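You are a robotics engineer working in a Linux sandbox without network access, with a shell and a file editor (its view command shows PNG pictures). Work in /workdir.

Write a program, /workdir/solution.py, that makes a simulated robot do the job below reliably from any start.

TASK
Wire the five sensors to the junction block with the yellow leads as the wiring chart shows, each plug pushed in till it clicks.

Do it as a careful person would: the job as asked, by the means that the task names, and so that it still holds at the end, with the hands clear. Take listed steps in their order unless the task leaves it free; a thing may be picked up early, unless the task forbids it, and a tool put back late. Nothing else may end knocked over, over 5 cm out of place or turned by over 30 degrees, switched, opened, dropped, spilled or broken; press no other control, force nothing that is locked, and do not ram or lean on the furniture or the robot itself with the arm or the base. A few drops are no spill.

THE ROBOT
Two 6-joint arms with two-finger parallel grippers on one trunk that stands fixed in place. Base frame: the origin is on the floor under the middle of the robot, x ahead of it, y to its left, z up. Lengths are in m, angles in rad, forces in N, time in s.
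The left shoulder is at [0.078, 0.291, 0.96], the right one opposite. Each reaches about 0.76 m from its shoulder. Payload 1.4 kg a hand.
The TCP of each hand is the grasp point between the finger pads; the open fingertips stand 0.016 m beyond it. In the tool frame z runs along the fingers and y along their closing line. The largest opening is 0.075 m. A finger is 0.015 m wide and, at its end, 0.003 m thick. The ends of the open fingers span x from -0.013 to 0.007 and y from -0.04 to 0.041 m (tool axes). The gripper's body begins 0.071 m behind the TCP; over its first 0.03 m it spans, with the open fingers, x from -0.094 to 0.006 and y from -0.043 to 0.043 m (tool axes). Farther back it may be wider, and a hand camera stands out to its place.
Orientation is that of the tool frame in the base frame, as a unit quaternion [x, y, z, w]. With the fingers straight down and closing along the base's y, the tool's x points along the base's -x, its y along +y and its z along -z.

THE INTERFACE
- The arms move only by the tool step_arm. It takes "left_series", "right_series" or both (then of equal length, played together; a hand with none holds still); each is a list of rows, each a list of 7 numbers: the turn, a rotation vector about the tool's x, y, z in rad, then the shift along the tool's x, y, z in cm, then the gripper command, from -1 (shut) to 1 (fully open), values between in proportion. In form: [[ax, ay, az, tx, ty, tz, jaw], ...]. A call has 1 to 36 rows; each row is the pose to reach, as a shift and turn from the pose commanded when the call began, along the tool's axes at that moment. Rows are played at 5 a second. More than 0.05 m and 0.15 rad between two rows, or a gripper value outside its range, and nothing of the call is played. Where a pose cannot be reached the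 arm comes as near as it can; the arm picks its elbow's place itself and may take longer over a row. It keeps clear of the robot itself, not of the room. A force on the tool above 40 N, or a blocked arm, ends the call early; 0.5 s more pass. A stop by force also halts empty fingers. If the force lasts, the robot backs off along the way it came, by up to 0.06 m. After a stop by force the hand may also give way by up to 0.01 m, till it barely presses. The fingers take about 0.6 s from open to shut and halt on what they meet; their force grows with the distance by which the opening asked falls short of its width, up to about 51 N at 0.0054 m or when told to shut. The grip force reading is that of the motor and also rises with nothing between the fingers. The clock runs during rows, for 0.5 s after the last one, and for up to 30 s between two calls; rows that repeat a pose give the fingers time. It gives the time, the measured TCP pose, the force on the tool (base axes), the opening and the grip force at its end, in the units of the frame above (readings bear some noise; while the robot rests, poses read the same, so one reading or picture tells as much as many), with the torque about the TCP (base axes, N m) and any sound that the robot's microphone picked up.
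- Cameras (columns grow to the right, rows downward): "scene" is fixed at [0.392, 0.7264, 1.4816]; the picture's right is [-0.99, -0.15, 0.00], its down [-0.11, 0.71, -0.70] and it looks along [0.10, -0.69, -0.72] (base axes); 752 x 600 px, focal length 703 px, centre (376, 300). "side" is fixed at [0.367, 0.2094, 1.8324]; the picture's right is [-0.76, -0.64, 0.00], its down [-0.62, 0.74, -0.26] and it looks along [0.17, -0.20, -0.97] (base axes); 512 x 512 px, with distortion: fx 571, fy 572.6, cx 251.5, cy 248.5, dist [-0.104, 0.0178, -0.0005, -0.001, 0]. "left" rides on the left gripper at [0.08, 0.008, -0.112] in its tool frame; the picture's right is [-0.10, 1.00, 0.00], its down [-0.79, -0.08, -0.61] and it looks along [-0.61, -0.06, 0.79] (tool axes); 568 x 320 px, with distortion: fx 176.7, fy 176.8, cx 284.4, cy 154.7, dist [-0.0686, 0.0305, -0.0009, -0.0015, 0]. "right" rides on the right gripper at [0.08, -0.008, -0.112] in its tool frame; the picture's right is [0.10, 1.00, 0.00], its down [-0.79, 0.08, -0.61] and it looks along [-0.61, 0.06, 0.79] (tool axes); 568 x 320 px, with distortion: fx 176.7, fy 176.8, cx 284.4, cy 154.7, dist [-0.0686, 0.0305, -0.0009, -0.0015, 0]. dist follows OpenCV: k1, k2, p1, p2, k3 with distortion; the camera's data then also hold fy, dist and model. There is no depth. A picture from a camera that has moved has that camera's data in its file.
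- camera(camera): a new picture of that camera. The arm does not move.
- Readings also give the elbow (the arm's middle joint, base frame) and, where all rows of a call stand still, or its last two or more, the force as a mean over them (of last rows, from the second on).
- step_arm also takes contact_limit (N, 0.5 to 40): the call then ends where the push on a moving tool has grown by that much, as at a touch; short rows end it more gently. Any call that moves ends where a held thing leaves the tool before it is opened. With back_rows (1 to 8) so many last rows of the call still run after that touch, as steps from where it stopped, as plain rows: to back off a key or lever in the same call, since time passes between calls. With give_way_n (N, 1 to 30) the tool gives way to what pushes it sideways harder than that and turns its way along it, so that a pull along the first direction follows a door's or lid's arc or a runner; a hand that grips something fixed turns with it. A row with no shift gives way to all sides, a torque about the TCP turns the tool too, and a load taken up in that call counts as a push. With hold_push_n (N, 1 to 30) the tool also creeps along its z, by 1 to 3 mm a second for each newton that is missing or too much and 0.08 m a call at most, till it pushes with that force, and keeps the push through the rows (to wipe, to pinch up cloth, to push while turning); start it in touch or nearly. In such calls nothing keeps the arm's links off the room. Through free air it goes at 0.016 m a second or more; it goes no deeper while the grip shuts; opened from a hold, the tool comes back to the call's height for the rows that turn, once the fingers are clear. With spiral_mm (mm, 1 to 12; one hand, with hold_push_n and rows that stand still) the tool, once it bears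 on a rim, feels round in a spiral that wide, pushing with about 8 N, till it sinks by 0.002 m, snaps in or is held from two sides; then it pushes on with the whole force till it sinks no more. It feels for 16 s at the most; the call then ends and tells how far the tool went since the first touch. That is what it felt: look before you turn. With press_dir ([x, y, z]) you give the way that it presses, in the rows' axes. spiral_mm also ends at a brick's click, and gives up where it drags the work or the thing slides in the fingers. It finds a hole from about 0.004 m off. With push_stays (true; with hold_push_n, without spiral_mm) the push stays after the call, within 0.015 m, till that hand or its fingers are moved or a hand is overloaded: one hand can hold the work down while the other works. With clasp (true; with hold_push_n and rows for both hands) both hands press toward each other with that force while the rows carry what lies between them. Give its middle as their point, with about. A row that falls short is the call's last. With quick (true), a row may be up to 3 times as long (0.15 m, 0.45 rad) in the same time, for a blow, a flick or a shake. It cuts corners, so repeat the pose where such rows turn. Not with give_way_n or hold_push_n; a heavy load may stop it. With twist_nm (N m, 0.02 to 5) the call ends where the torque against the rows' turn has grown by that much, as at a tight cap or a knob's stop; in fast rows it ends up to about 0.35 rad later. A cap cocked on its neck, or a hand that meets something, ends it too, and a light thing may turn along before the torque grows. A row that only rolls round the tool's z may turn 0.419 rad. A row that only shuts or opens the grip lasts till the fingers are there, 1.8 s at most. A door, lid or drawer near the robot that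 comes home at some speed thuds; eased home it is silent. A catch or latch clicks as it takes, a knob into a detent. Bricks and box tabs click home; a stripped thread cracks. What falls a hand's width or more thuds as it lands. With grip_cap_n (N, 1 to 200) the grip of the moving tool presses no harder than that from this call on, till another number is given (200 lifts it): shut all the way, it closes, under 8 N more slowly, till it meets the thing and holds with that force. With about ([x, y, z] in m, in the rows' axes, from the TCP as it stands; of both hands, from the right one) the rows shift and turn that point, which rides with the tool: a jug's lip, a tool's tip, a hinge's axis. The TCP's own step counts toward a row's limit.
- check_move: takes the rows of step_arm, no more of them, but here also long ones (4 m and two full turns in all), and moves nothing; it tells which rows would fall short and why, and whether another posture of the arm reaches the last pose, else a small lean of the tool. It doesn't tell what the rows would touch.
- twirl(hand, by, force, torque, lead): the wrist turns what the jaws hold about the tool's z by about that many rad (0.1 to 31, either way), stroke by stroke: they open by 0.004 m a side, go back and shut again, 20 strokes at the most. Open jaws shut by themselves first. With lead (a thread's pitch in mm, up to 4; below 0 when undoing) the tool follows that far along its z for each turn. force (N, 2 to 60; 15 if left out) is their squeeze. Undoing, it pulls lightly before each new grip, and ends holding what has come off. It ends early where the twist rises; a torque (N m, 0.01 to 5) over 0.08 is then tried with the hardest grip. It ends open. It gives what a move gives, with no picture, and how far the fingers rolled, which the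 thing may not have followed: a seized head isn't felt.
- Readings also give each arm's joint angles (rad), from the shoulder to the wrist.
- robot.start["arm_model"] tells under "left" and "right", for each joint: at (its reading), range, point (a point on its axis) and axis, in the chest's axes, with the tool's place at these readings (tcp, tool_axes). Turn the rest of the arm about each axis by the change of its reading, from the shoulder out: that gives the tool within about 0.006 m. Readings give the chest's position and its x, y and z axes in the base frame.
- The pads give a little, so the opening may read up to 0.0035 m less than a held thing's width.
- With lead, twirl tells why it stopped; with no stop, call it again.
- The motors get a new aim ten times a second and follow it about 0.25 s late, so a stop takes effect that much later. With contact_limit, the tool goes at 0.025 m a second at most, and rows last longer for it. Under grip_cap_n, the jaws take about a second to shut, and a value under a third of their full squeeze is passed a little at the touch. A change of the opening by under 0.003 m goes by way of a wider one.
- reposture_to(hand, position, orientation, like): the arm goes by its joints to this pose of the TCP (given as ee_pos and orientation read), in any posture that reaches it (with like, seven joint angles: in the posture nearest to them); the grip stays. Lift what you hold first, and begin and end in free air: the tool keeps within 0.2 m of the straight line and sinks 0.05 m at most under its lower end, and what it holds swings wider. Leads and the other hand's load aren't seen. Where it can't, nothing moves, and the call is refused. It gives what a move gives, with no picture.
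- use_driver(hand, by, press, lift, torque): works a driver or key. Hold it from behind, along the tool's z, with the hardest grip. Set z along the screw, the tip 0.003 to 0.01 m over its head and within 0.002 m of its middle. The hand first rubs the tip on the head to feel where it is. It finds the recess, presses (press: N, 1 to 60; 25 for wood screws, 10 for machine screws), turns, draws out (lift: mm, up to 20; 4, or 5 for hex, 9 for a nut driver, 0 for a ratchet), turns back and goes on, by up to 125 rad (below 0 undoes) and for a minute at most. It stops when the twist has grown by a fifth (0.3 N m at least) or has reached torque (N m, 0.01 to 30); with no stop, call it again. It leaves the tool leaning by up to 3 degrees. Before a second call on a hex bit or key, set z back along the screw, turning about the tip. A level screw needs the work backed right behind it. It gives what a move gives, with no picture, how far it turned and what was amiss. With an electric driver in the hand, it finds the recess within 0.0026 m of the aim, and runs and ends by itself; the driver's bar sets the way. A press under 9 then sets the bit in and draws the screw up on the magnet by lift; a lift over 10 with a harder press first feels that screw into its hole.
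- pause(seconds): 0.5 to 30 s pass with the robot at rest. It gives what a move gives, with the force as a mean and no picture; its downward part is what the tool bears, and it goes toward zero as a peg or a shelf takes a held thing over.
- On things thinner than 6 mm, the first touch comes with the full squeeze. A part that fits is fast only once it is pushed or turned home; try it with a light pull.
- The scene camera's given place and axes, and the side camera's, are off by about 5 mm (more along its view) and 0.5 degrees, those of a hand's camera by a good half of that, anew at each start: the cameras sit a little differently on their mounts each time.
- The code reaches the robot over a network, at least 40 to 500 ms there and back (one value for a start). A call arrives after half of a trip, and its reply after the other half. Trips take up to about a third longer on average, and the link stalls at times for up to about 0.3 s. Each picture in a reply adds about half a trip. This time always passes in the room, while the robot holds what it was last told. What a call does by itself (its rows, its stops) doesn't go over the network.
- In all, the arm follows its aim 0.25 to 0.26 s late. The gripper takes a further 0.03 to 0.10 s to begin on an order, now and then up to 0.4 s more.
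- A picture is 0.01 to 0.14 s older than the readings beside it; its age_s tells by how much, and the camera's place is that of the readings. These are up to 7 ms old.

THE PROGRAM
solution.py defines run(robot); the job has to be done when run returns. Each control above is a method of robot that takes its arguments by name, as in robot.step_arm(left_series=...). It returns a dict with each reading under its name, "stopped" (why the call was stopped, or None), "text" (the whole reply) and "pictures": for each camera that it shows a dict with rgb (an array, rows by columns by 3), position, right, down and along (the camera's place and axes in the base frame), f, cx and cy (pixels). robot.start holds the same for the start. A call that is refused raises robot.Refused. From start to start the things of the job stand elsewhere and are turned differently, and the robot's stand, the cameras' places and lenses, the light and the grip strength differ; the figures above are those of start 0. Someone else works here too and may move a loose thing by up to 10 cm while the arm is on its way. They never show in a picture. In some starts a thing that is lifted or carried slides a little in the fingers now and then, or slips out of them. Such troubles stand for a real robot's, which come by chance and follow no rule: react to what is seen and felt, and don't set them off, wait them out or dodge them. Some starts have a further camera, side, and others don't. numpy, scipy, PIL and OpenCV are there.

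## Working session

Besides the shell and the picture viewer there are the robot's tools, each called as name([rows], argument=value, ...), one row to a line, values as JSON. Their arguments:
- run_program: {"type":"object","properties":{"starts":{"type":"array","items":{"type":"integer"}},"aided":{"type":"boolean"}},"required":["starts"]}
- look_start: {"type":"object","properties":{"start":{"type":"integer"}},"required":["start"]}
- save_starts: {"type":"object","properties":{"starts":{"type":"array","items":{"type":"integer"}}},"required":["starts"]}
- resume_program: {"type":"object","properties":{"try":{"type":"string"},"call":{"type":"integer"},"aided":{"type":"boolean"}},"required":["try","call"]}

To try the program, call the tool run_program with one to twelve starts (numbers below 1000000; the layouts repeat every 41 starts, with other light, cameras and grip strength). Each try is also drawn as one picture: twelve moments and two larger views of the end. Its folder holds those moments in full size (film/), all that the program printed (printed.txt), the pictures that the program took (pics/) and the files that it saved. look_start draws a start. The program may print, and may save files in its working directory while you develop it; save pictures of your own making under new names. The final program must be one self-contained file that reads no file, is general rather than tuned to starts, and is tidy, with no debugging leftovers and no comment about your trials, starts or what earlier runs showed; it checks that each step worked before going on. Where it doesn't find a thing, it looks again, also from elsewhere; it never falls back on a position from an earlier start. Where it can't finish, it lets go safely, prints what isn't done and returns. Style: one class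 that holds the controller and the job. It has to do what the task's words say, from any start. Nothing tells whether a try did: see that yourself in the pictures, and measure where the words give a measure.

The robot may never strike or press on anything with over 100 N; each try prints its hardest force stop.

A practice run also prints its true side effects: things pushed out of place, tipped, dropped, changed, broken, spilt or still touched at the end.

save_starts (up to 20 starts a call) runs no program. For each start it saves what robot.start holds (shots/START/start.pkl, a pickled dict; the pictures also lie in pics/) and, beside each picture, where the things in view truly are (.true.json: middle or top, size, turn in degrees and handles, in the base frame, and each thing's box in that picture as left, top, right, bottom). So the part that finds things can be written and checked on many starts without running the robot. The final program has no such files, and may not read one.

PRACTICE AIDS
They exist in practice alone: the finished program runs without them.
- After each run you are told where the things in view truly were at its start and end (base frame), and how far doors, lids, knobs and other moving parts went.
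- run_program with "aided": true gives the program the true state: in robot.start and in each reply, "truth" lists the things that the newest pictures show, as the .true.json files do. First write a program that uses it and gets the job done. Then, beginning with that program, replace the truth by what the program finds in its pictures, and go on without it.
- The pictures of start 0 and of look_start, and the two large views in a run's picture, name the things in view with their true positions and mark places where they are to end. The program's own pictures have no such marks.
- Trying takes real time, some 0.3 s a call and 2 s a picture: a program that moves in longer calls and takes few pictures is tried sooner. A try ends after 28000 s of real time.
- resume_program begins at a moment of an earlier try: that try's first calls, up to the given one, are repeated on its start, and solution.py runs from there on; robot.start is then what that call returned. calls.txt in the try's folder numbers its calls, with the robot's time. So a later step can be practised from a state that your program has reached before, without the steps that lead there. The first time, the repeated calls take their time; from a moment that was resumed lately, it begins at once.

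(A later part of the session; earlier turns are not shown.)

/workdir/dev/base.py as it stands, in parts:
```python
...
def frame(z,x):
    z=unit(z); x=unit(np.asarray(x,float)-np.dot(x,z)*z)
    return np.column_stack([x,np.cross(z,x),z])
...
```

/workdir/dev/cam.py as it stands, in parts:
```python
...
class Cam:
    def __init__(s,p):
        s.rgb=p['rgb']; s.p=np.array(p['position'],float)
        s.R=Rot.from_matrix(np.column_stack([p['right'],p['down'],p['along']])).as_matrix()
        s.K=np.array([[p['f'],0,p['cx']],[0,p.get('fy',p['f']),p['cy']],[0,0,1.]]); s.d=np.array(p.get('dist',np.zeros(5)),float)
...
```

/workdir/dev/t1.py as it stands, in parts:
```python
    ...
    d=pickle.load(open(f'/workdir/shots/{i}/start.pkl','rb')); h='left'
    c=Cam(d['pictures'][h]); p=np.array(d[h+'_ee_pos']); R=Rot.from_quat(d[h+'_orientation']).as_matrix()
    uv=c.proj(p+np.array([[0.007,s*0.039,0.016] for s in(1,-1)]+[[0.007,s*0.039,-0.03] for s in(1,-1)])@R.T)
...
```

View /workdir/tmp/m.png

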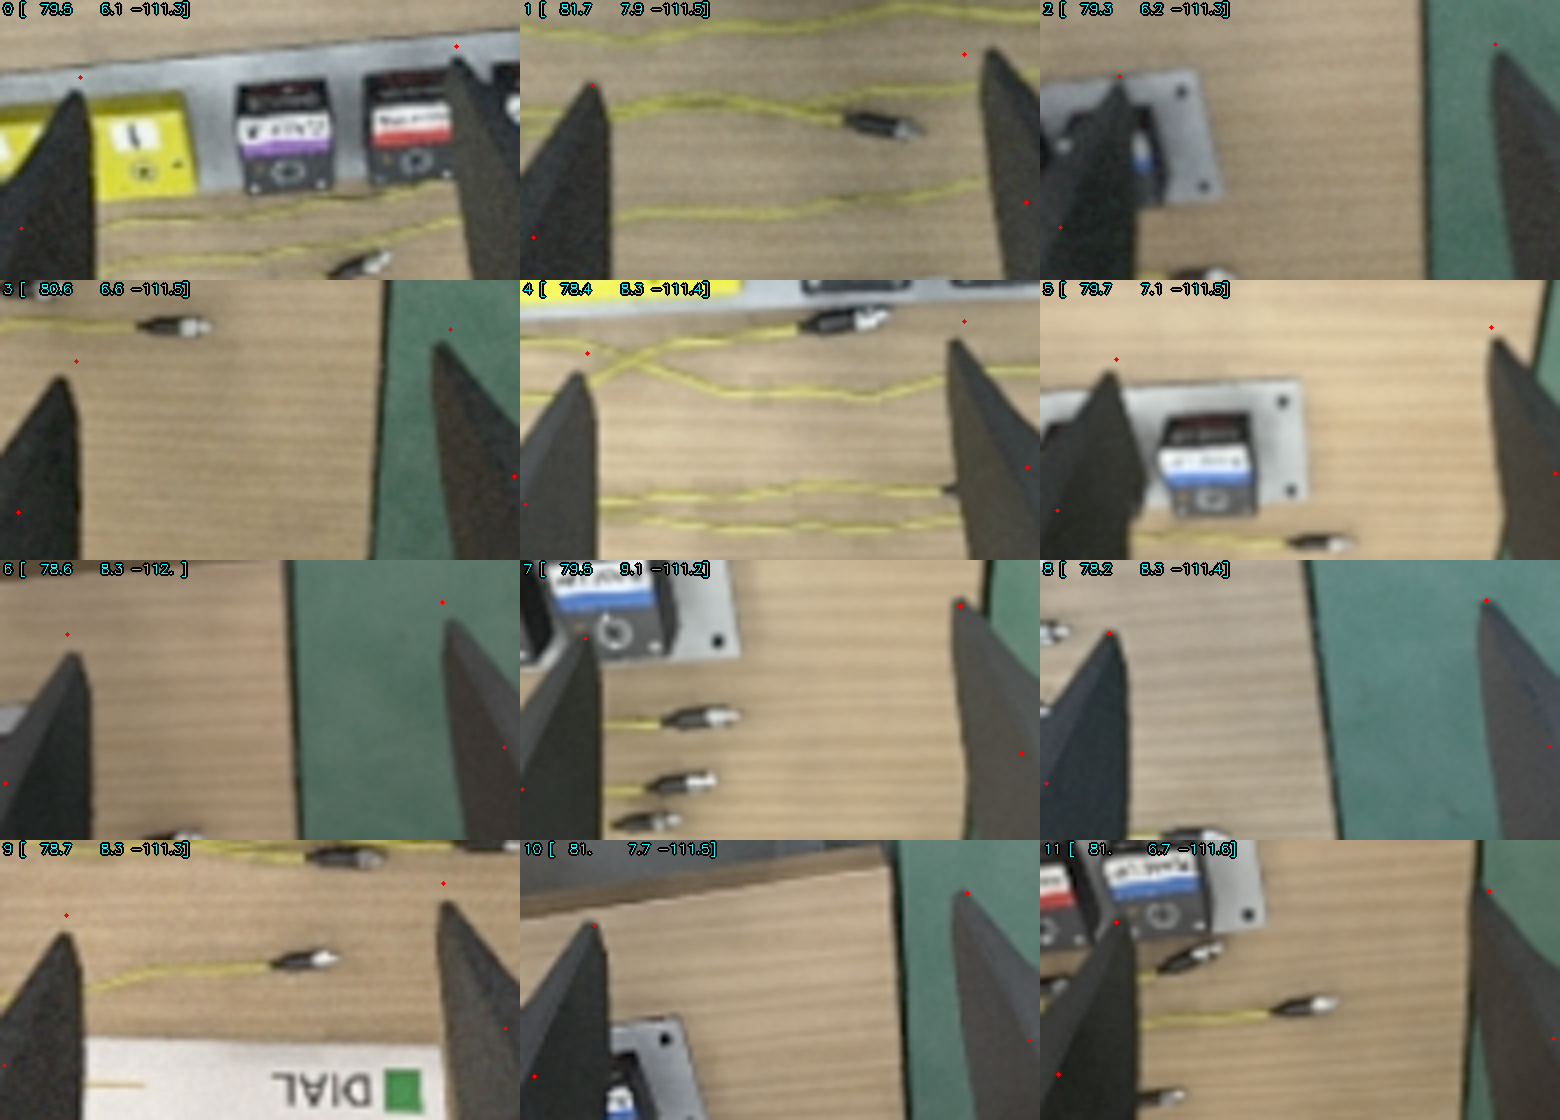

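```bash
mkdir -p /workdir/src && cd /workdir && cat > src/00_head.py <<'EOF'
"""Wire five sensors to the junction block as the wiring chart shows."""
import itertools
from types import SimpleNamespace as Record

import cv2
import numpy as np
from scipy.optimize import least_squares, linear_sum_assignment
from scipy.spatial.transform import Rotation

HANDS = {"left": 1, "right": -1}
UP = np.array([0.0, 0.0, 1.0])
MM = 0.001

COLOURS = {"blue": (35, 90, 195), "red": (195, 35, 40), "purple": (135, 70, 185),
           "orange": (240, 120, 30), "green": (35, 135, 65), "yellow": (215, 205, 35),
           "white": (235, 235, 235), "dark": (50, 50, 53), "steel": (160, 165, 170),
           "wood": (175, 145, 105)}
YELLOW, WHITE, DARK, STEEL, WOOD = range(5, 10)
SENSOR_NAMES = ("RAM UP", "RAM DOWN", "GAUGE", "FEEDER", "DIAL")

# The mounting plate in mm, from the mouth of the middle port: x away from the labels, y along it.
PORT_Y = (84, 42, 0, -42, -84)
SENSOR_Y = (305, 235, 165, -185, -275)
SENSOR_X, SENSOR_Z, PLATE_Z, TABLE_Z = 2, 8, -24, -28

# The hand in its tool frame.
FINGER_APEX = np.array([0.006, 0.0387, 0.0145])
JOINT_LAG = np.array([0.005, 0.012, 0.009, 0.010, 0.009, 0.007])

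# What is calibrated for each arm, and the spread expected of it.
BASE, OFFSET, SAG, MOUNT, LOCAL = (slice(0, 3), slice(3, 9), slice(9, 13), slice(13, 19),
                                   slice(19, 25))
SPREAD = np.r_[[0.012] * 3, 0.015, 0.01, 0.015, 0.035, 0.025, 0.05, [0.008] * 4,
               [0.003] * 3, [0.007] * 3, [0.0012] * 3, [0.004] * 3]


def unit(v):
    v = np.asarray(v, float)
    return v / np.maximum(np.linalg.norm(v, axis=-1, keepdims=True), 1e-12)


def turn(v):
    return Rotation.from_rotvec(v).as_matrix()


def pose(rotation, position):
    matrix = np.eye(4)
    matrix[:3, :3], matrix[:3, 3] = rotation, position
    return matrix


def axes(z, x):
    """The rotation with this z axis and its x axis nearest to x."""
    z = unit(z)
    x = unit(np.asarray(x, float) - np.dot(x, z) * z)
    return np.column_stack([x, np.cross(z, x), z])


def nudge(v):
    """A pose from a shift and a rotation vector."""
    return pose(turn(v[3:]), v[:3])


def between(a, b):
    """The shift and rotation vector that lead from pose a to pose b, in a's axes."""
    step = np.linalg.inv(a) @ b
    return np.r_[step[:3, 3], Rotation.from_matrix(step[:3, :3]).as_rotvec()]


def apply(matrix, points):
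    return np.asarray(points, float) @ matrix[:3, :3].T + matrix[:3, 3]


def shifted(matrix, by):
    return pose(matrix[:3, :3], matrix[:3, 3] + by)


def project(view, points, place=None):
    """Pixels of world points; what lies behind the camera lands far outside the picture."""
    place = view.pose if place is None else place
    local = (np.asarray(points, float) - place[:3, 3]) @ place[:3, :3]
    depth = np.maximum(local[..., 2], 1e-5)
    x, y = np.clip(local[..., 0] / depth, -3, 3), np.clip(local[..., 1] / depth, -3, 3)
    k1, k2, p1, p2, k3 = view.dist
    r = x * x + y * y
    gain = 1 + r * (k1 + r * (k2 + r * k3))
    u = x * gain + 2 * p1 * x * y + p2 * (r + 2 * x * x)
    v = y * gain + p1 * (r + 2 * y * y) + 2 * p2 * x * y
    return np.stack([view.K[0, 0] * u + view.K[0, 2], view.K[1, 1] * v + view.K[1, 2]], -1)


def sight(view, pixels):
    """Unit directions of pixels in the world."""
    pixels = np.asarray(pixels, float)
    flat = cv2.undistortPointsIter(pixels.reshape(-1, 1, 2), view.K, view.dist, None, None,
                                   (3, 30, 1e-8)).reshape(-1, 2)
    rays = np.c_[flat, np.ones(len(flat))] @ view.pose[:3, :3].T
    return unit(rays).reshape(pixels.shape[:-1] + (3,))


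def at_height(view, pixels, z):
    rays, eye = sight(view, pixels), view.pose[:3, 3]
    return eye + rays * (z - eye[2]) / np.minimum(rays[..., 2:], -1e-3)


def sample(image, pixels, outside=0.0):
    """The image at a 2-D array of pixels."""
    pixels = np.clip(pixels, -10, 5000).astype(np.float32)
    return cv2.remap(image, pixels[..., 0], pixels[..., 1], cv2.INTER_LINEAR,
                     borderValue=(outside,) * 4)


def blur(image, sigma):
    return cv2.GaussianBlur(image, (0, 0), sigma)


def ramp(value, low, high):
    return np.clip((value - low) / (high - low), 0, 1)


class Wiring:
    """The controller of both arms and the wiring job."""

    def __init__(self, robot):
        self.robot = robot
        self.reading = dict(robot.start)
        self.links = {hand: self.measure_links(hand) for hand in HANDS}
        self.error = {hand: np.zeros(len(SPREAD)) for hand in HANDS}
        self.doubt = {hand: np.diag(SPREAD ** 2) for hand in HANDS}
        self.aim = {hand: self.joints(hand) for hand in HANDS}
        self.fixed_at = dict(self.aim)
        self.jaw = {hand: 1.0 for hand in HANDS}
        self.stripes = list(range(5))
        self.plate = None
        self.table = None
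EOF
cat > src/10_kin.py <<'EOF'

    # ---------------------------------------------------------------- kinematics

    def measure_links(self, hand):
        """Link lengths and joint ranges, from the arm model turned to a square posture."""
        model = self.robot.start["arm_model"][hand]
        square = np.array([0, 0, 0, np.pi / 2, 0, np.pi / 2, 0])
        chain, points, ranges = pose(np.eye(3), self.robot.start["chest position"]), [], []
        for joint, along in zip((0, 1, 3, 4, 5, 6), (2, 1, 1, 1, 2, 0)):
            point = apply(chain, model["point"][joint])
            axis = chain[:3, :3] @ unit(model["axis"][joint])
            rotation = turn(axis * (square[joint] - model["at"][joint]))
            chain = pose(rotation, point - rotation @ point) @ chain
            points.append(point)
            ranges.append(np.sort(np.sign(axis[along]) * (model["range"][joint] - square[joint])))
        fore, tool = points[3] - points[2], chain[:3, 3] - points[4]
        return Record(foot=np.r_[points[0][:2], points[1][2]], shoulder=(points[1] - points[0])[0],
                      upper=(points[2] - points[1])[2], fore=np.hypot(fore[0], fore[2]),
                      bend=np.arctan2(fore[0], fore[2]), wrist=(points[4] - points[3])[0],
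                      tool=np.array([-tool[2], 0, tool[0]]), ranges=np.array(ranges))

    def forward(self, hand, q):
        arm = self.links[hand]
        fore, pitch = q[1] + q[2] + arm.bend, q[1] + q[2] + q[3]
        reach = (arm.shoulder + arm.upper * np.sin(q[1]) + arm.fore * np.sin(fore)
                 + arm.wrist * np.cos(pitch))
        height = arm.upper * np.cos(q[1]) + arm.fore * np.cos(fore) - arm.wrist * np.sin(pitch)
        a, b, c, d, e = turn([[0, 0, q[0]], [0, pitch, 0], [0, 0, q[4]], [q[5], 0, 0],
                              [0, np.pi / 2, 0]])
        rotation = a @ b @ c @ d @ e
        return pose(rotation, arm.foot + a @ [reach, 0, height] + rotation @ arm.tool)

    def inverse(self, hand, tool):
        """Joint angles for a pose; beyond reach the elbow's angle leaves its range."""
        arm = self.links[hand]
        centre = apply(tool, -arm.tool) - arm.foot
        swing = np.arctan2(centre[1], centre[0])
        m = turn([0, 0, -swing]) @ tool[:3, :3]
        pitch = np.arctan2(-m[2, 2], m[0, 2])
        reach = np.hypot(centre[0], centre[1]) - arm.shoulder - arm.wrist * np.cos(pitch)
        height = centre[2] + arm.wrist * np.sin(pitch)
        cosine = (reach ** 2 + height ** 2 - arm.upper ** 2 - arm.fore ** 2) / (
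            2 * arm.upper * arm.fore)
        elbow = np.arccos(max(cosine, -1)) if cosine <= 1 else 1 - cosine
        lean = np.arctan2(reach, height) - np.arctan2(arm.fore * np.sin(elbow),
                                                      arm.upper + arm.fore * np.cos(elbow))
        return np.array([swing, lean, elbow - arm.bend, pitch - lean - elbow + arm.bend,
                         np.arcsin(np.clip(m[1, 2], -1, 1)), np.arctan2(m[1, 0], m[1, 1])])

    def margin(self, hand, q):
        """How far (rad) a posture is from the joints' ends and from a straight elbow."""
        arm = self.links[hand]
        return min((q - arm.ranges[:, 0]).min(), (arm.ranges[:, 1] - q).min(),
                   (q[2] + arm.bend - 0.2) / 2)

    def read_pose(self, hand):
        return pose(Rotation.from_quat(self.reading[hand + "_orientation"]).as_matrix(),
                    self.reading[hand + "_ee_pos"])

    def joints(self, hand):
        return self.inverse(hand, self.read_pose(hand))

    @staticmethod
    def joint_error(q, error):
        pitch = q[1] + q[2] + q[3]
        load = [2 * np.sin(q[1]) - 1, np.cos(q[1] + q[2]) - 1, np.cos(pitch),
                np.sin(pitch) * np.sin(q[4])]
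        return error[OFFSET] + np.r_[0, error[SAG] * load, 0]

    def kinship(self, hand, q):
        """How much of the error seen at the last camera fix still holds in posture q."""
        return np.exp(-np.linalg.norm(q - self.fixed_at[hand]) / 0.8)

    def tool(self, hand, q=None, error=None):
        """Where the tool truly is when the joints read q."""
        q = self.joints(hand) if q is None else q
        error = self.error[hand] if error is None else error
        arm = shifted(self.forward(hand, q + self.joint_error(q, error)), error[BASE])
        return arm @ nudge(error[LOCAL] * self.kinship(hand, q))

    def posture(self, hand, tool):
        """The joint readings at which the tool truly has this pose."""
        error = self.error[hand]
        tool = shifted(tool, -error[BASE])
        q = self.inverse(hand, tool) - error[OFFSET]
        tool = tool @ nudge(-error[LOCAL] * self.kinship(hand, q))
        return self.inverse(hand, tool) - self.joint_error(q, error)
EOF
cat > src/20_move.py <<'EOF'

    # -------------------------------------------------------------------- motion

    def note(self, reply):
        self.reading.update(reply)
        return reply

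    def force(self, hand):
        mean = hand + "_mean force"
        return np.array(self.reading[mean if mean in self.reading["text"]
                                     else hand + "_contact_force"])

    def play(self, hand, postures, **options):
        """Command these postures in turn, with rows put in where a step is too long."""
        path = [self.aim[hand]]
        for goal in postures:
            start = path[-1]
            for count in itertools.count(1):
                steps = [start + (goal - start) * k / count for k in range(count + 1)]
                tools = [self.forward(hand, q) for q in steps]
                moves = np.array([between(a, b) for a, b in zip(tools, tools[1:])])
                if (np.linalg.norm(moves.reshape(-1, 2, 3), axis=2) < (0.04, 0.14)).all():
                    break
            path += steps[1:]
        for first in range(0, len(path) - 1, 36):
            part = path[first:first + 37]
            origin = self.forward(hand, part[0])
            moves = [between(origin, self.forward(hand, q)) for q in part[1:]]
            rows = [np.r_[m[3:], 100 * m[:3], self.jaw[hand]].tolist() for m in moves]
            reply = self.note(self.robot.step_arm(**{hand + "_series": rows}, **options))
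            self.aim[hand] = part[-1]
            if reply["stopped"] or "out of reach" in reply["text"]:
                self.aim[hand] = self.joints(hand)
                break
        return reply

    def set_jaw(self, hand, opening, rows=2, **options):
        self.jaw[hand] = float(np.clip(opening / 0.0375 - 1, -1, 1))
        return self.play(hand, [self.aim[hand]] * rows, **options)

    @staticmethod
    def lag(q):
        """How far each joint trails its command through friction."""
        return JOINT_LAG * [1, 0.55 + 1.1 * max(np.sin(q[1]), 0), 1, 1, 1, 1]

    def glide(self, hand, goal, step=0.02, rest=1, **options):
        """Take the tool along a straight line, each joint's command leading by its friction."""
        q = self.joints(hand)
        start = self.tool(hand)
        move = between(start, goal)
        count = int(np.ceil(max(np.linalg.norm(move[:3]) / step,
                                np.linalg.norm(move[3:]) / 0.1, 1)))
        lead, path = self.aim[hand] - q, []
        for k in range(1, count + 1):
            ahead = self.posture(hand, start @ nudge(move * k / count))
            way, share = np.sign(ahead - q), ramp(np.abs(ahead - q), 0.0003, 0.002)
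            wanted = way * np.clip(way * lead, self.lag(ahead), 1.6 * self.lag(ahead))
            lead, q = lead + share * (wanted - lead), ahead
            path.append(q + lead)
        return self.play(hand, path + path[-1:] * rest, **options)

    def settle(self, hand, goal, point, within, tries=4):
        """Close in on a pose until a point of the tool is within these x, y, z bounds of it."""
        for _ in range(tries):
            if (np.abs(apply(goal, point) - apply(self.tool(hand), point)) < within).all():
                break
            self.glide(hand, goal, 0.008)
EOF
cat > src/30_plate.py <<'EOF'

    # -------------------------------------------------- cameras and the mounting plate

    def view_of(self, name, picture):
        rotation = np.column_stack([picture["right"], picture["down"], picture["along"]])
        view = Record(name=name, rgb=np.asarray(picture["rgb"], np.float32), fixed=False,
                      pose=pose(Rotation.from_matrix(rotation).as_matrix(), picture["position"]),
                      K=np.array([[picture["f"], 0, picture["cx"]],
                                  [0, picture.get("fy", picture["f"]), picture["cy"]], [0, 0, 1]]),
                      dist=np.array(picture.get("dist", np.zeros(5)), float))
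        if name in HANDS:
            view.q = self.joints(name)
            view.mount = np.linalg.inv(self.read_pose(name)) @ view.pose
            view.pose = self.eye(view)
        return view

    def eye(self, view, error=None):
        """Where a hand's camera truly was."""
        error = self.error[view.name] if error is None else error
        return self.tool(view.name, view.q, error) @ view.mount @ nudge(error[MOUNT])

    def look(self, name, fix=True):
        """A new picture; a hand's picture also corrects that arm's calibration."""
        view = self.view_of(name, self.robot.camera(camera=name)["pictures"][name])
        if name in HANDS and fix:
            self.fix_hand(view)
        return view

    def plate_edges(self):
        """Points on the plate's colour edges: place, outward normal, both colours, weight."""
        rows = []

        def edge(a, b, z, normal, inner, outer, weight, count):
            for t in (np.arange(count) + 0.5) / count:
                x, y = np.add(a, np.subtract(b, a) * t)
                rows.append([x * MM, y * MM, z * MM, *normal, 0, inner, outer, weight])

        for y, s in itertools.product(PORT_Y, (1, -1)):
            edge((-33.4, y + 12.3 * s), (-16.8, y + 12.3 * s), 0, (0, s), WHITE, YELLOW, 1, 5)
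            edge((-34.35, y + 6 * s), (-34.35, y + 11.5 * s), 0, (-1, 0), WHITE, YELLOW, 1, 2)
            edge((-15.75, y + 6 * s), (-15.75, y + 11.5 * s), 0, (1, 0), WHITE, YELLOW, 1, 3)
        for y, stripe in zip(SENSOR_Y, self.stripes):
            edge((-34.85, y - 21), (-34.85, y + 21), SENSOR_Z, (-1, 0), WHITE, DARK, 0.7, 8)
            edge((-20.25, y - 21), (-20.25, y + 21), SENSOR_Z, (1, 0), WHITE, stripe, 1, 8)
            edge((-12.2, y - 21), (-12.2, y + 21), SENSOR_Z, (1, 0), stripe, DARK, 1, 8)
            for s in (1, -1):
                side = y + 23.35 * s
                edge((-18.8, side), (-13.7, side), SENSOR_Z, (0, s), stripe, DARK, 1, 3)
                edge((-33.4, side), (-21.8, side), SENSOR_Z, (0, s), WHITE, DARK, 0.7, 3)
        edge((20.2, -105), (20.2, 105), -1, (1, 0), YELLOW, STEEL, 0.7, 30)
        edge((-54.5, -330), (-54.5, 340), TABLE_Z + 1, (-1, 0), STEEL, WOOD, 0.2, 40)
        rows = np.array(rows)
        return Record(points=rows[:, :3], normals=rows[:, 3:6], inner=rows[:, 6].astype(int),
                      outer=rows[:, 7].astype(int), weight=rows[:, 8])

    def plate_patches(self):
        """Points inside the plate's coloured areas, and their colours."""
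        rows = []
        for y, s in itertools.product(PORT_Y, (1, -1)):
            rows += [(x, y + 9 * s, 0, WHITE) for x in (-31, -25, -20)]
            rows += [(x, y + d * s, 0, YELLOW) for x, d in ((-25, 17), (-11, 12), (15, 6), (2, 16))]
        for (y, stripe), d in itertools.product(zip(SENSOR_Y, self.stripes), range(-18, 19, 9)):
            rows += [(x, y + d, SENSOR_Z, colour) for x, colour in
                     ((-15.5, stripe), (-17, stripe), (-22.5, WHITE), (-9, DARK))]
        rows = np.array(rows)
        return rows[:, :3] * MM, rows[:, 3].astype(int)

    @staticmethod
    def colour_maps(rgb):
        """How much each pixel looks like each colour up to DARK."""
        value = rgb.max(2)
        tint, level = (rgb + 8) / (value[..., None] + 8), value / np.percentile(value, 75)
        maps = []
        for index, colour in enumerate(list(COLOURS.values())[:DARK]):
            gap = (tint - np.add(colour, 8) / (max(colour) + 8)) ** 2
            gap = gap @ (1, 1, 0.3 if index == YELLOW else 1)
            floor = 0.55 if index == WHITE else 0.2
            maps.append(np.exp(-gap / (0.03 if index >= YELLOW else 0.05))
                        * ramp(level, floor, floor + 0.25))
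        return np.array(maps + [ramp(level, 0.65, 0.45)], np.float32)

    def match_colours(self, view, doubt):
        """The camera correction, drawn from its doubt, that best lays the plate on its colours."""
        points, colours = self.plate_patches()
        points = apply(np.linalg.inv(view.pose) @ self.plate, points)
        maps = np.pad(self.colour_maps(view.rgb) - 0.25, ((0, 0), (1, 1), (1, 1)))
        root, random = np.linalg.cholesky(doubt), np.random.default_rng(0)
        draws = np.vstack([np.zeros(6), 1.3 * random.normal(size=(2500, 6))])
        for stage, sigma in enumerate((3, 2, 1.5, 1)):
            soft = np.array([blur(m, sigma) for m in maps])
            soft[:, [0, -1]] = soft[:, :, [0, -1]] = 0
            moves = draws @ root.T
            local = (points - moves[:, None, :3]) @ turn(moves[:, 3:])
            u, v = np.moveaxis(np.round(project(view, local, np.eye(4))).astype(int) + 1, -1, 0)
            score = soft[colours, v.clip(0, soft.shape[1] - 1), u.clip(0, soft.shape[2] - 1)]
            best = draws[np.argsort(0.3 * (draws ** 2).sum(1) - score.sum(1))[:20]]
            draws = np.vstack([best, np.repeat(best, 50, 0)
                               + 0.35 * 0.7 ** stage * random.normal(size=(1000, 6))])
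        return root @ best[0]

    def match_edges(self, view, place, edges, reach):
        """Seek each edge point along its normal: points, pixels, normals, weights, total weight."""
        points = apply(self.plate, edges.points)
        outward = edges.normals @ self.plate[:3, :3].T * MM
        pixels = project(view, points, place)
        along = project(view, points + np.cross(outward, UP), place) - pixels
        normals = unit(along[:, ::-1] * (1, -1))
        scale = (normals * (project(view, points + outward, place) - pixels)).sum(1)
        normals *= np.sign(scale)[:, None]
        steps = np.arange(-reach - 2, reach + 2.01, 0.5)
        profile = sample(view.rgb, pixels[:, None] + steps[:, None] * normals[:, None])
        palette = np.array(list(COLOURS.values()), float)
        inner, outer = palette[edges.inner], palette[edges.outer]
        contrast = np.linalg.norm(inner - outer, axis=1)[:, None]
        wanted = np.hstack([inner, outer])[:, None]
        seen = np.concatenate([profile[:, :-6], profile[:, 6:]], 2)
        gain = (seen * wanted).sum(2) / (wanted ** 2).sum(2)
        misfit = np.linalg.norm(seen - gain[..., None] * wanted, axis=2) / (gain * contrast + 1)
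        slope = ((profile[:, 1:-5] - profile[:, 5:-1]) * (inner - outer)[:, None]).sum(2)
        slope /= contrast ** 2
        before, here, after, misfit = slope[:, :-2], slope[:, 1:-1], slope[:, 2:], misfit[:, 1:-1]
        merit = np.where((here >= before) & (here > after) & (misfit < 0.45) & (here > 0.15),
                         here * (0.7 - misfit), -1)
        best = np.arange(len(merit)), merit.argmax(1)
        offset = steps[4:-4][best[1]] + 0.25 * (before - after)[best] / np.minimum(
            (before - 2 * here + after)[best], -1e-6)
        weight = (edges.weight * ramp(np.abs(scale), 0.15, 0.7)
                  * ramp(np.linalg.norm(along, axis=1), 0, 1)
                  * ((pixels > 4) & (pixels < np.array(view.rgb.shape[1::-1]) - 5)).all(1))
        found = (merit[best] > 0) & (weight > 0)
        pixels = pixels + offset[:, None] * normals
        return points[found], pixels[found], normals[found], weight[found], weight.sum()

    def register(self, view, doubt):
        """The camera correction that fits the plate, with its remaining doubt; None if unsure."""
        move, edges = self.match_colours(view, doubt), self.plate_edges()
        whiten = np.linalg.inv(np.linalg.cholesky(doubt))
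        for reach in (5, 3, 2, 1.5):
            points, pixels, normals, weight, total = self.match_edges(
                view, view.pose @ nudge(move), edges, reach)

            def miss(v):
                return ((project(view, points, view.pose @ nudge(v)) - pixels) * normals).sum(1)

            def cost(v):
                r = miss(v) / (0.3 * reach)
                return np.r_[np.sign(r) * np.sqrt(np.log1p(r * r)) * weight, whiten @ v]

            fit = least_squares(cost, move, x_scale=np.sqrt(np.diag(doubt)), max_nfev=25)
            move = fit.x
        support = weight[np.abs(miss(move)) < 0.7].sum()
        view.support = support, total
        if support < max(12, 0.4 * total):
            return None
        return move, np.linalg.inv(fit.jac.T @ fit.jac)

    def fix_hand(self, view):
        """Update an arm's calibration from how its camera sees the plate."""
        hand = view.name
        error, keep = self.error[hand], np.ones(len(SPREAD))
        keep[LOCAL] = 0.97 * self.kinship(hand, view.q)
        error *= keep
        doubt = self.doubt[hand] * np.outer(keep, keep) + np.diag((1 - keep ** 2) * SPREAD ** 2)
        self.fixed_at[hand], self.doubt[hand] = view.q, doubt
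        view.pose = self.eye(view)
        slope = np.array([between(view.pose, self.eye(view, error + 1e-5 * step)) / 1e-5
                          for step in np.eye(len(SPREAD))]).T
        before = slope @ doubt @ slope.T
        found = self.register(view, before)
        if found:
            gain = doubt @ slope.T @ np.linalg.inv(before)
            error += gain @ found[0]
            doubt += gain @ (found[1] - before) @ gain.T
            view.pose, view.fixed = self.eye(view), True

    def fix_fingers(self, views):
        """Calibrate a camera's mount from the open fingertips, dark in all of these views."""
        view, hand = views[-1], views[-1].name
        error, doubt = self.error[hand], self.doubt[hand]
        bright = np.max([v.rgb.max(2) / np.percentile(v.rgb.max(2), 75) for v in views], 0)

        def tips(e):
            return project(view, FINGER_APEX * [[1, 1, 1], [1, -1, 1]],
                           view.mount @ nudge(e[MOUNT])).ravel()

        grid = np.stack(np.meshgrid(np.arange(-14, 14.1, 0.25), np.arange(-14, 24.1, 0.25)), -1)
        seen = []
        for guess in tips(error).reshape(2, 2):
            patch = sample(bright.astype(np.float32), guess + grid)
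            dark = patch < 0.5 * np.percentile(patch, 5) + 0.5 * min(np.percentile(patch, 70), 1.1)
            _, labels, stats, _ = cv2.connectedComponentsWithStats(dark.astype(np.uint8))
            if len(stats) < 2:
                return False
            finger = grid[labels == 1 + stats[1:, cv2.CC_STAT_AREA].argmax()]
            top = finger[:, 1].min()
            seen += [guess[0] + finger[finger[:, 1] < top + 1.3, 0].mean(), guess[1] + top]
        miss = seen - tips(error)
        if np.abs(miss).max() > 13 or np.abs(miss[:2] - miss[2:]).max() > 7:
            return False
        slope = np.array([(tips(error + 1e-5 * step) - tips(error)) / 1e-5
                          for step in np.eye(len(SPREAD))]).T
        gain = doubt @ slope.T @ np.linalg.inv(slope @ doubt @ slope.T + 0.4 ** 2 * np.eye(4))
        error += gain @ miss
        doubt -= gain @ slope @ doubt
        return True

    def find_plate(self, view):
        """Seek the level plate anywhere before the robot; True if this view shows it."""
        cell, (points, colours) = 0.004, self.plate_patches()
        xs, ys = np.arange(0.05, 0.95, cell), np.arange(-0.8, 0.8, cell)
        maps, best = self.colour_maps(view.rgb), (0,)
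        maps[:YELLOW] = maps[:YELLOW].max(0)
        for z in np.arange(0.65, 0.9, 0.02):
            pixels = project(view, np.stack(np.meshgrid(xs, ys, [z], indexing="ij"), -1)[:, :, 0])
            flat = np.pad([blur(sample(m, pixels), 0.8) for m in maps], ((0,), (90,), (90,)))
            for yaw in np.arange(-0.3, 0.31, 0.025):
                cells = np.round(points @ turn(yaw * UP).T / cell).astype(int) + 90
                score = sum(flat[c, i:i + len(xs), j:j + len(ys)]
                            for c, (i, j, _) in zip(colours, cells))
                i, j = np.unravel_index(score.argmax(), score.shape)
                best = max(best, (score[i, j], xs[i], ys[j], z, yaw))
        if best[0] < 0.15 * len(points):
            return False
        self.plate = pose(turn(best[4] * UP), best[1:4])
        slope = np.array([between(view.pose, self.plate @ nudge(1e-5 * step)
                                  @ np.linalg.inv(self.plate) @ view.pose) / 1e-5
                          for step in np.eye(6)]).T
        spread = np.diag([0.006, 0.015, 0.015, 0.0003, 0.0003, 0.02]) ** 2
        found = self.register(view, slope @ spread @ slope.T)
        if not found:
            return False
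        self.plate = view.pose @ np.linalg.inv(view.pose @ nudge(found[0])) @ self.plate
        self.plate = pose(axes(UP, self.plate[:3, 0]), self.plate[:3, 3])
        self.table = self.plate[2, 3] + TABLE_Z * MM
        return True
EOF
cat > build.sh <<'EOF'
#!/bin/bash
cd /workdir && cat src/[0-9]*.py > dev/wiring.py
EOF
chmod +x build.sh && ./build.sh && cat > dev/t2.py <<'EOF'
import sys; sys.path.insert(0,'/workdir/dev')
from wiring import *; from mont import *; import time
np.set_printoptions(precision=4,suppress=True,linewidth=170)
out={}
for i in range(20):
    d=pickle.load(open(f'/workdir/shots/{i}/start.pkl','rb')); w=Wiring(Record(start=d)); s=f'{i}'
    if i==0: print(w.links['left'],w.joints('left'),d['left_joint angles'],between(w.forward('left',w.joints('left')),w.read_pose('left')))
    for c in ('scene','side'):
        v=w.view_of(c,d['pictures'][c]); t=time.time(); ok=w.find_plate(v)
        if w.plate is not None: s+=f' | {ok} {w.plate[:3,3]} {np.degrees(w.plate[1,0]):.1f} {np.round(getattr(v,"support",0))} {time.time()-t:.1f}s'
        if ok: out[i,c]=w.plate
    print(s)
pickle.dump(out,open('/workdir/tmp/plates.pkl','wb'))
EOF
python3 dev/t2.py
```

```text
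namespace(foot=array([0.06  , 0.2999, 0.9599]), shoulder=np.float64(0.020036964873314966), upper=np.float64(0.26395525470558967), fore=np.float64(0.2523043596437987), bend=np.float64(1.3303511797932681), wrist=np.float64(0.07399483613781777), tool=array([0.3808, 0.    , 0.1703]), ranges=array([[-3.0194,  2.5831],
       [-1.5359,  2.0595],
       [-1.5359,  1.4835],
       [-1.5359,  1.5359],
       [-1.5359,  1.5359],
       [-2.0595,  2.0595]])) [-0.2327  1.8089 -2.6436  2.3908  0.0076 -0.2286] [0.476, 0.157, 0.0, 1.696, 1.276, 1.58, 0.473] [-0.2306 -0.0529 -0.0963  0.      0.     -0.    ]
0 | True [ 0.4652 -0.0172  0.772 ] 0.3 [122. 141.] 2.3s | True [ 0.4718 -0.0115  0.7721] -0.1 [ 69. 104.] 2.0s
1 | True [0.3119 0.14   0.7677] -0.2 [ 81. 115.] 2.0s | True [0.3109 0.1451 0.766 ] 0.0 [49. 65.] 1.9s
2 | True [0.411  0.033  0.7611] -0.3 [ 83. 116.] 2.0s | True [0.4192 0.0394 0.7694] -0.1 [ 81. 111.] 2.0s
3 | True [0.3151 0.036  0.7725] -0.4 [134. 184.] 2.1s | False [0.294 0.044 0.71 ] 0.0 [ 3. 44.] 1.8s
4 | True [0.413  0.0855 0.7735] 0.2 [73. 86.] 2.1s | True [0.4082 0.0842 0.7515] -0.3 [18. 40.] 1.8s
5 | True [0.419  0.1373 0.776 ] -0.2 [106. 139.] 2.1s | False [0.406 0.156 0.67 ] 0.0 [ 3. 33.] 1.8s
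6 | True [ 0.4723 -0.0093  0.7685] -0.0 [145. 172.] 2.2s | True [ 0.4718 -0.0066  0.772 ] -0.2 [80. 90.] 2.3s
7 | True [0.3232 0.0926 0.7781] 0.0 [ 88. 121.] 2.2s | True [0.3153 0.0933 0.7674] -0.0 [ 94. 110.] 2.0s
8 | True [ 0.3181 -0.0606  0.7682] 0.1 [ 94. 128.] 2.5s | True [ 0.3168 -0.0611  0.7732] -0.1 [36. 51.] 2.4s
9 | True [0.2685 0.0411 0.7706] 0.4 [148. 171.] 2.7s | True [0.2602 0.0419 0.774 ] -0.1 [59. 76.] 2.5s
10 | True [0.4551 0.0405 0.7729] 0.4 [ 93. 136.] 2.9s | True [0.4647 0.0347 0.7676] -0.2 [30. 42.] 2.7s
11 | True [0.3141 0.1352 0.7715] -0.2 [147. 175.] 2.9s | True [0.3204 0.1384 0.7736] 0.3 [30. 45.] 2.7s
12 | True [0.2651 0.1262 0.7584] -0.3 [34. 60.] 2.9s | True [0.2823 0.1124 0.7493] -0.1 [24. 49.] 2.7s
13 | True [ 0.4611 -0.0683  0.7758] -0.5 [78. 93.] 2.9s | True [ 0.463  -0.0585  0.769 ] -0.2 [42. 67.] 2.7s
14 | True [0.4197 0.036  0.7614] -0.3 [ 93. 126.] 2.8s | True [0.4213 0.0477 0.7721] 0.1 [35. 54.] 2.6s
15 | True [ 0.4175 -0.0129  0.7572] -0.2 [ 96. 135.] 2.4s | True [ 0.4093 -0.0086  0.7781] -0.0 [32. 60.] 2.4s
16 | True [0.3699 0.0913 0.7599] 0.2 [148. 198.] 2.6s | True [0.3619 0.0996 0.7829] -0.3 [33. 49.] 3.2s
17 | True [0.266  0.087  0.7695] 0.2 [ 77. 138.] 2.8s | True [0.2638 0.0379 0.7464] -0.0 [15. 33.] 1.8s
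18 | True [ 0.3552 -0.0609  0.7704] 0.3 [ 96. 125.] 2.0s | True [ 0.3597 -0.0591  0.7723] -0.0 [52. 68.] 1.9s
19 | True [ 0.3175 -0.01    0.78  ] 0.2 [69. 94.] 2.2s | True [ 0.3119 -0.006   0.7701] 0.1 [ 61. 102.] 1.9s
```

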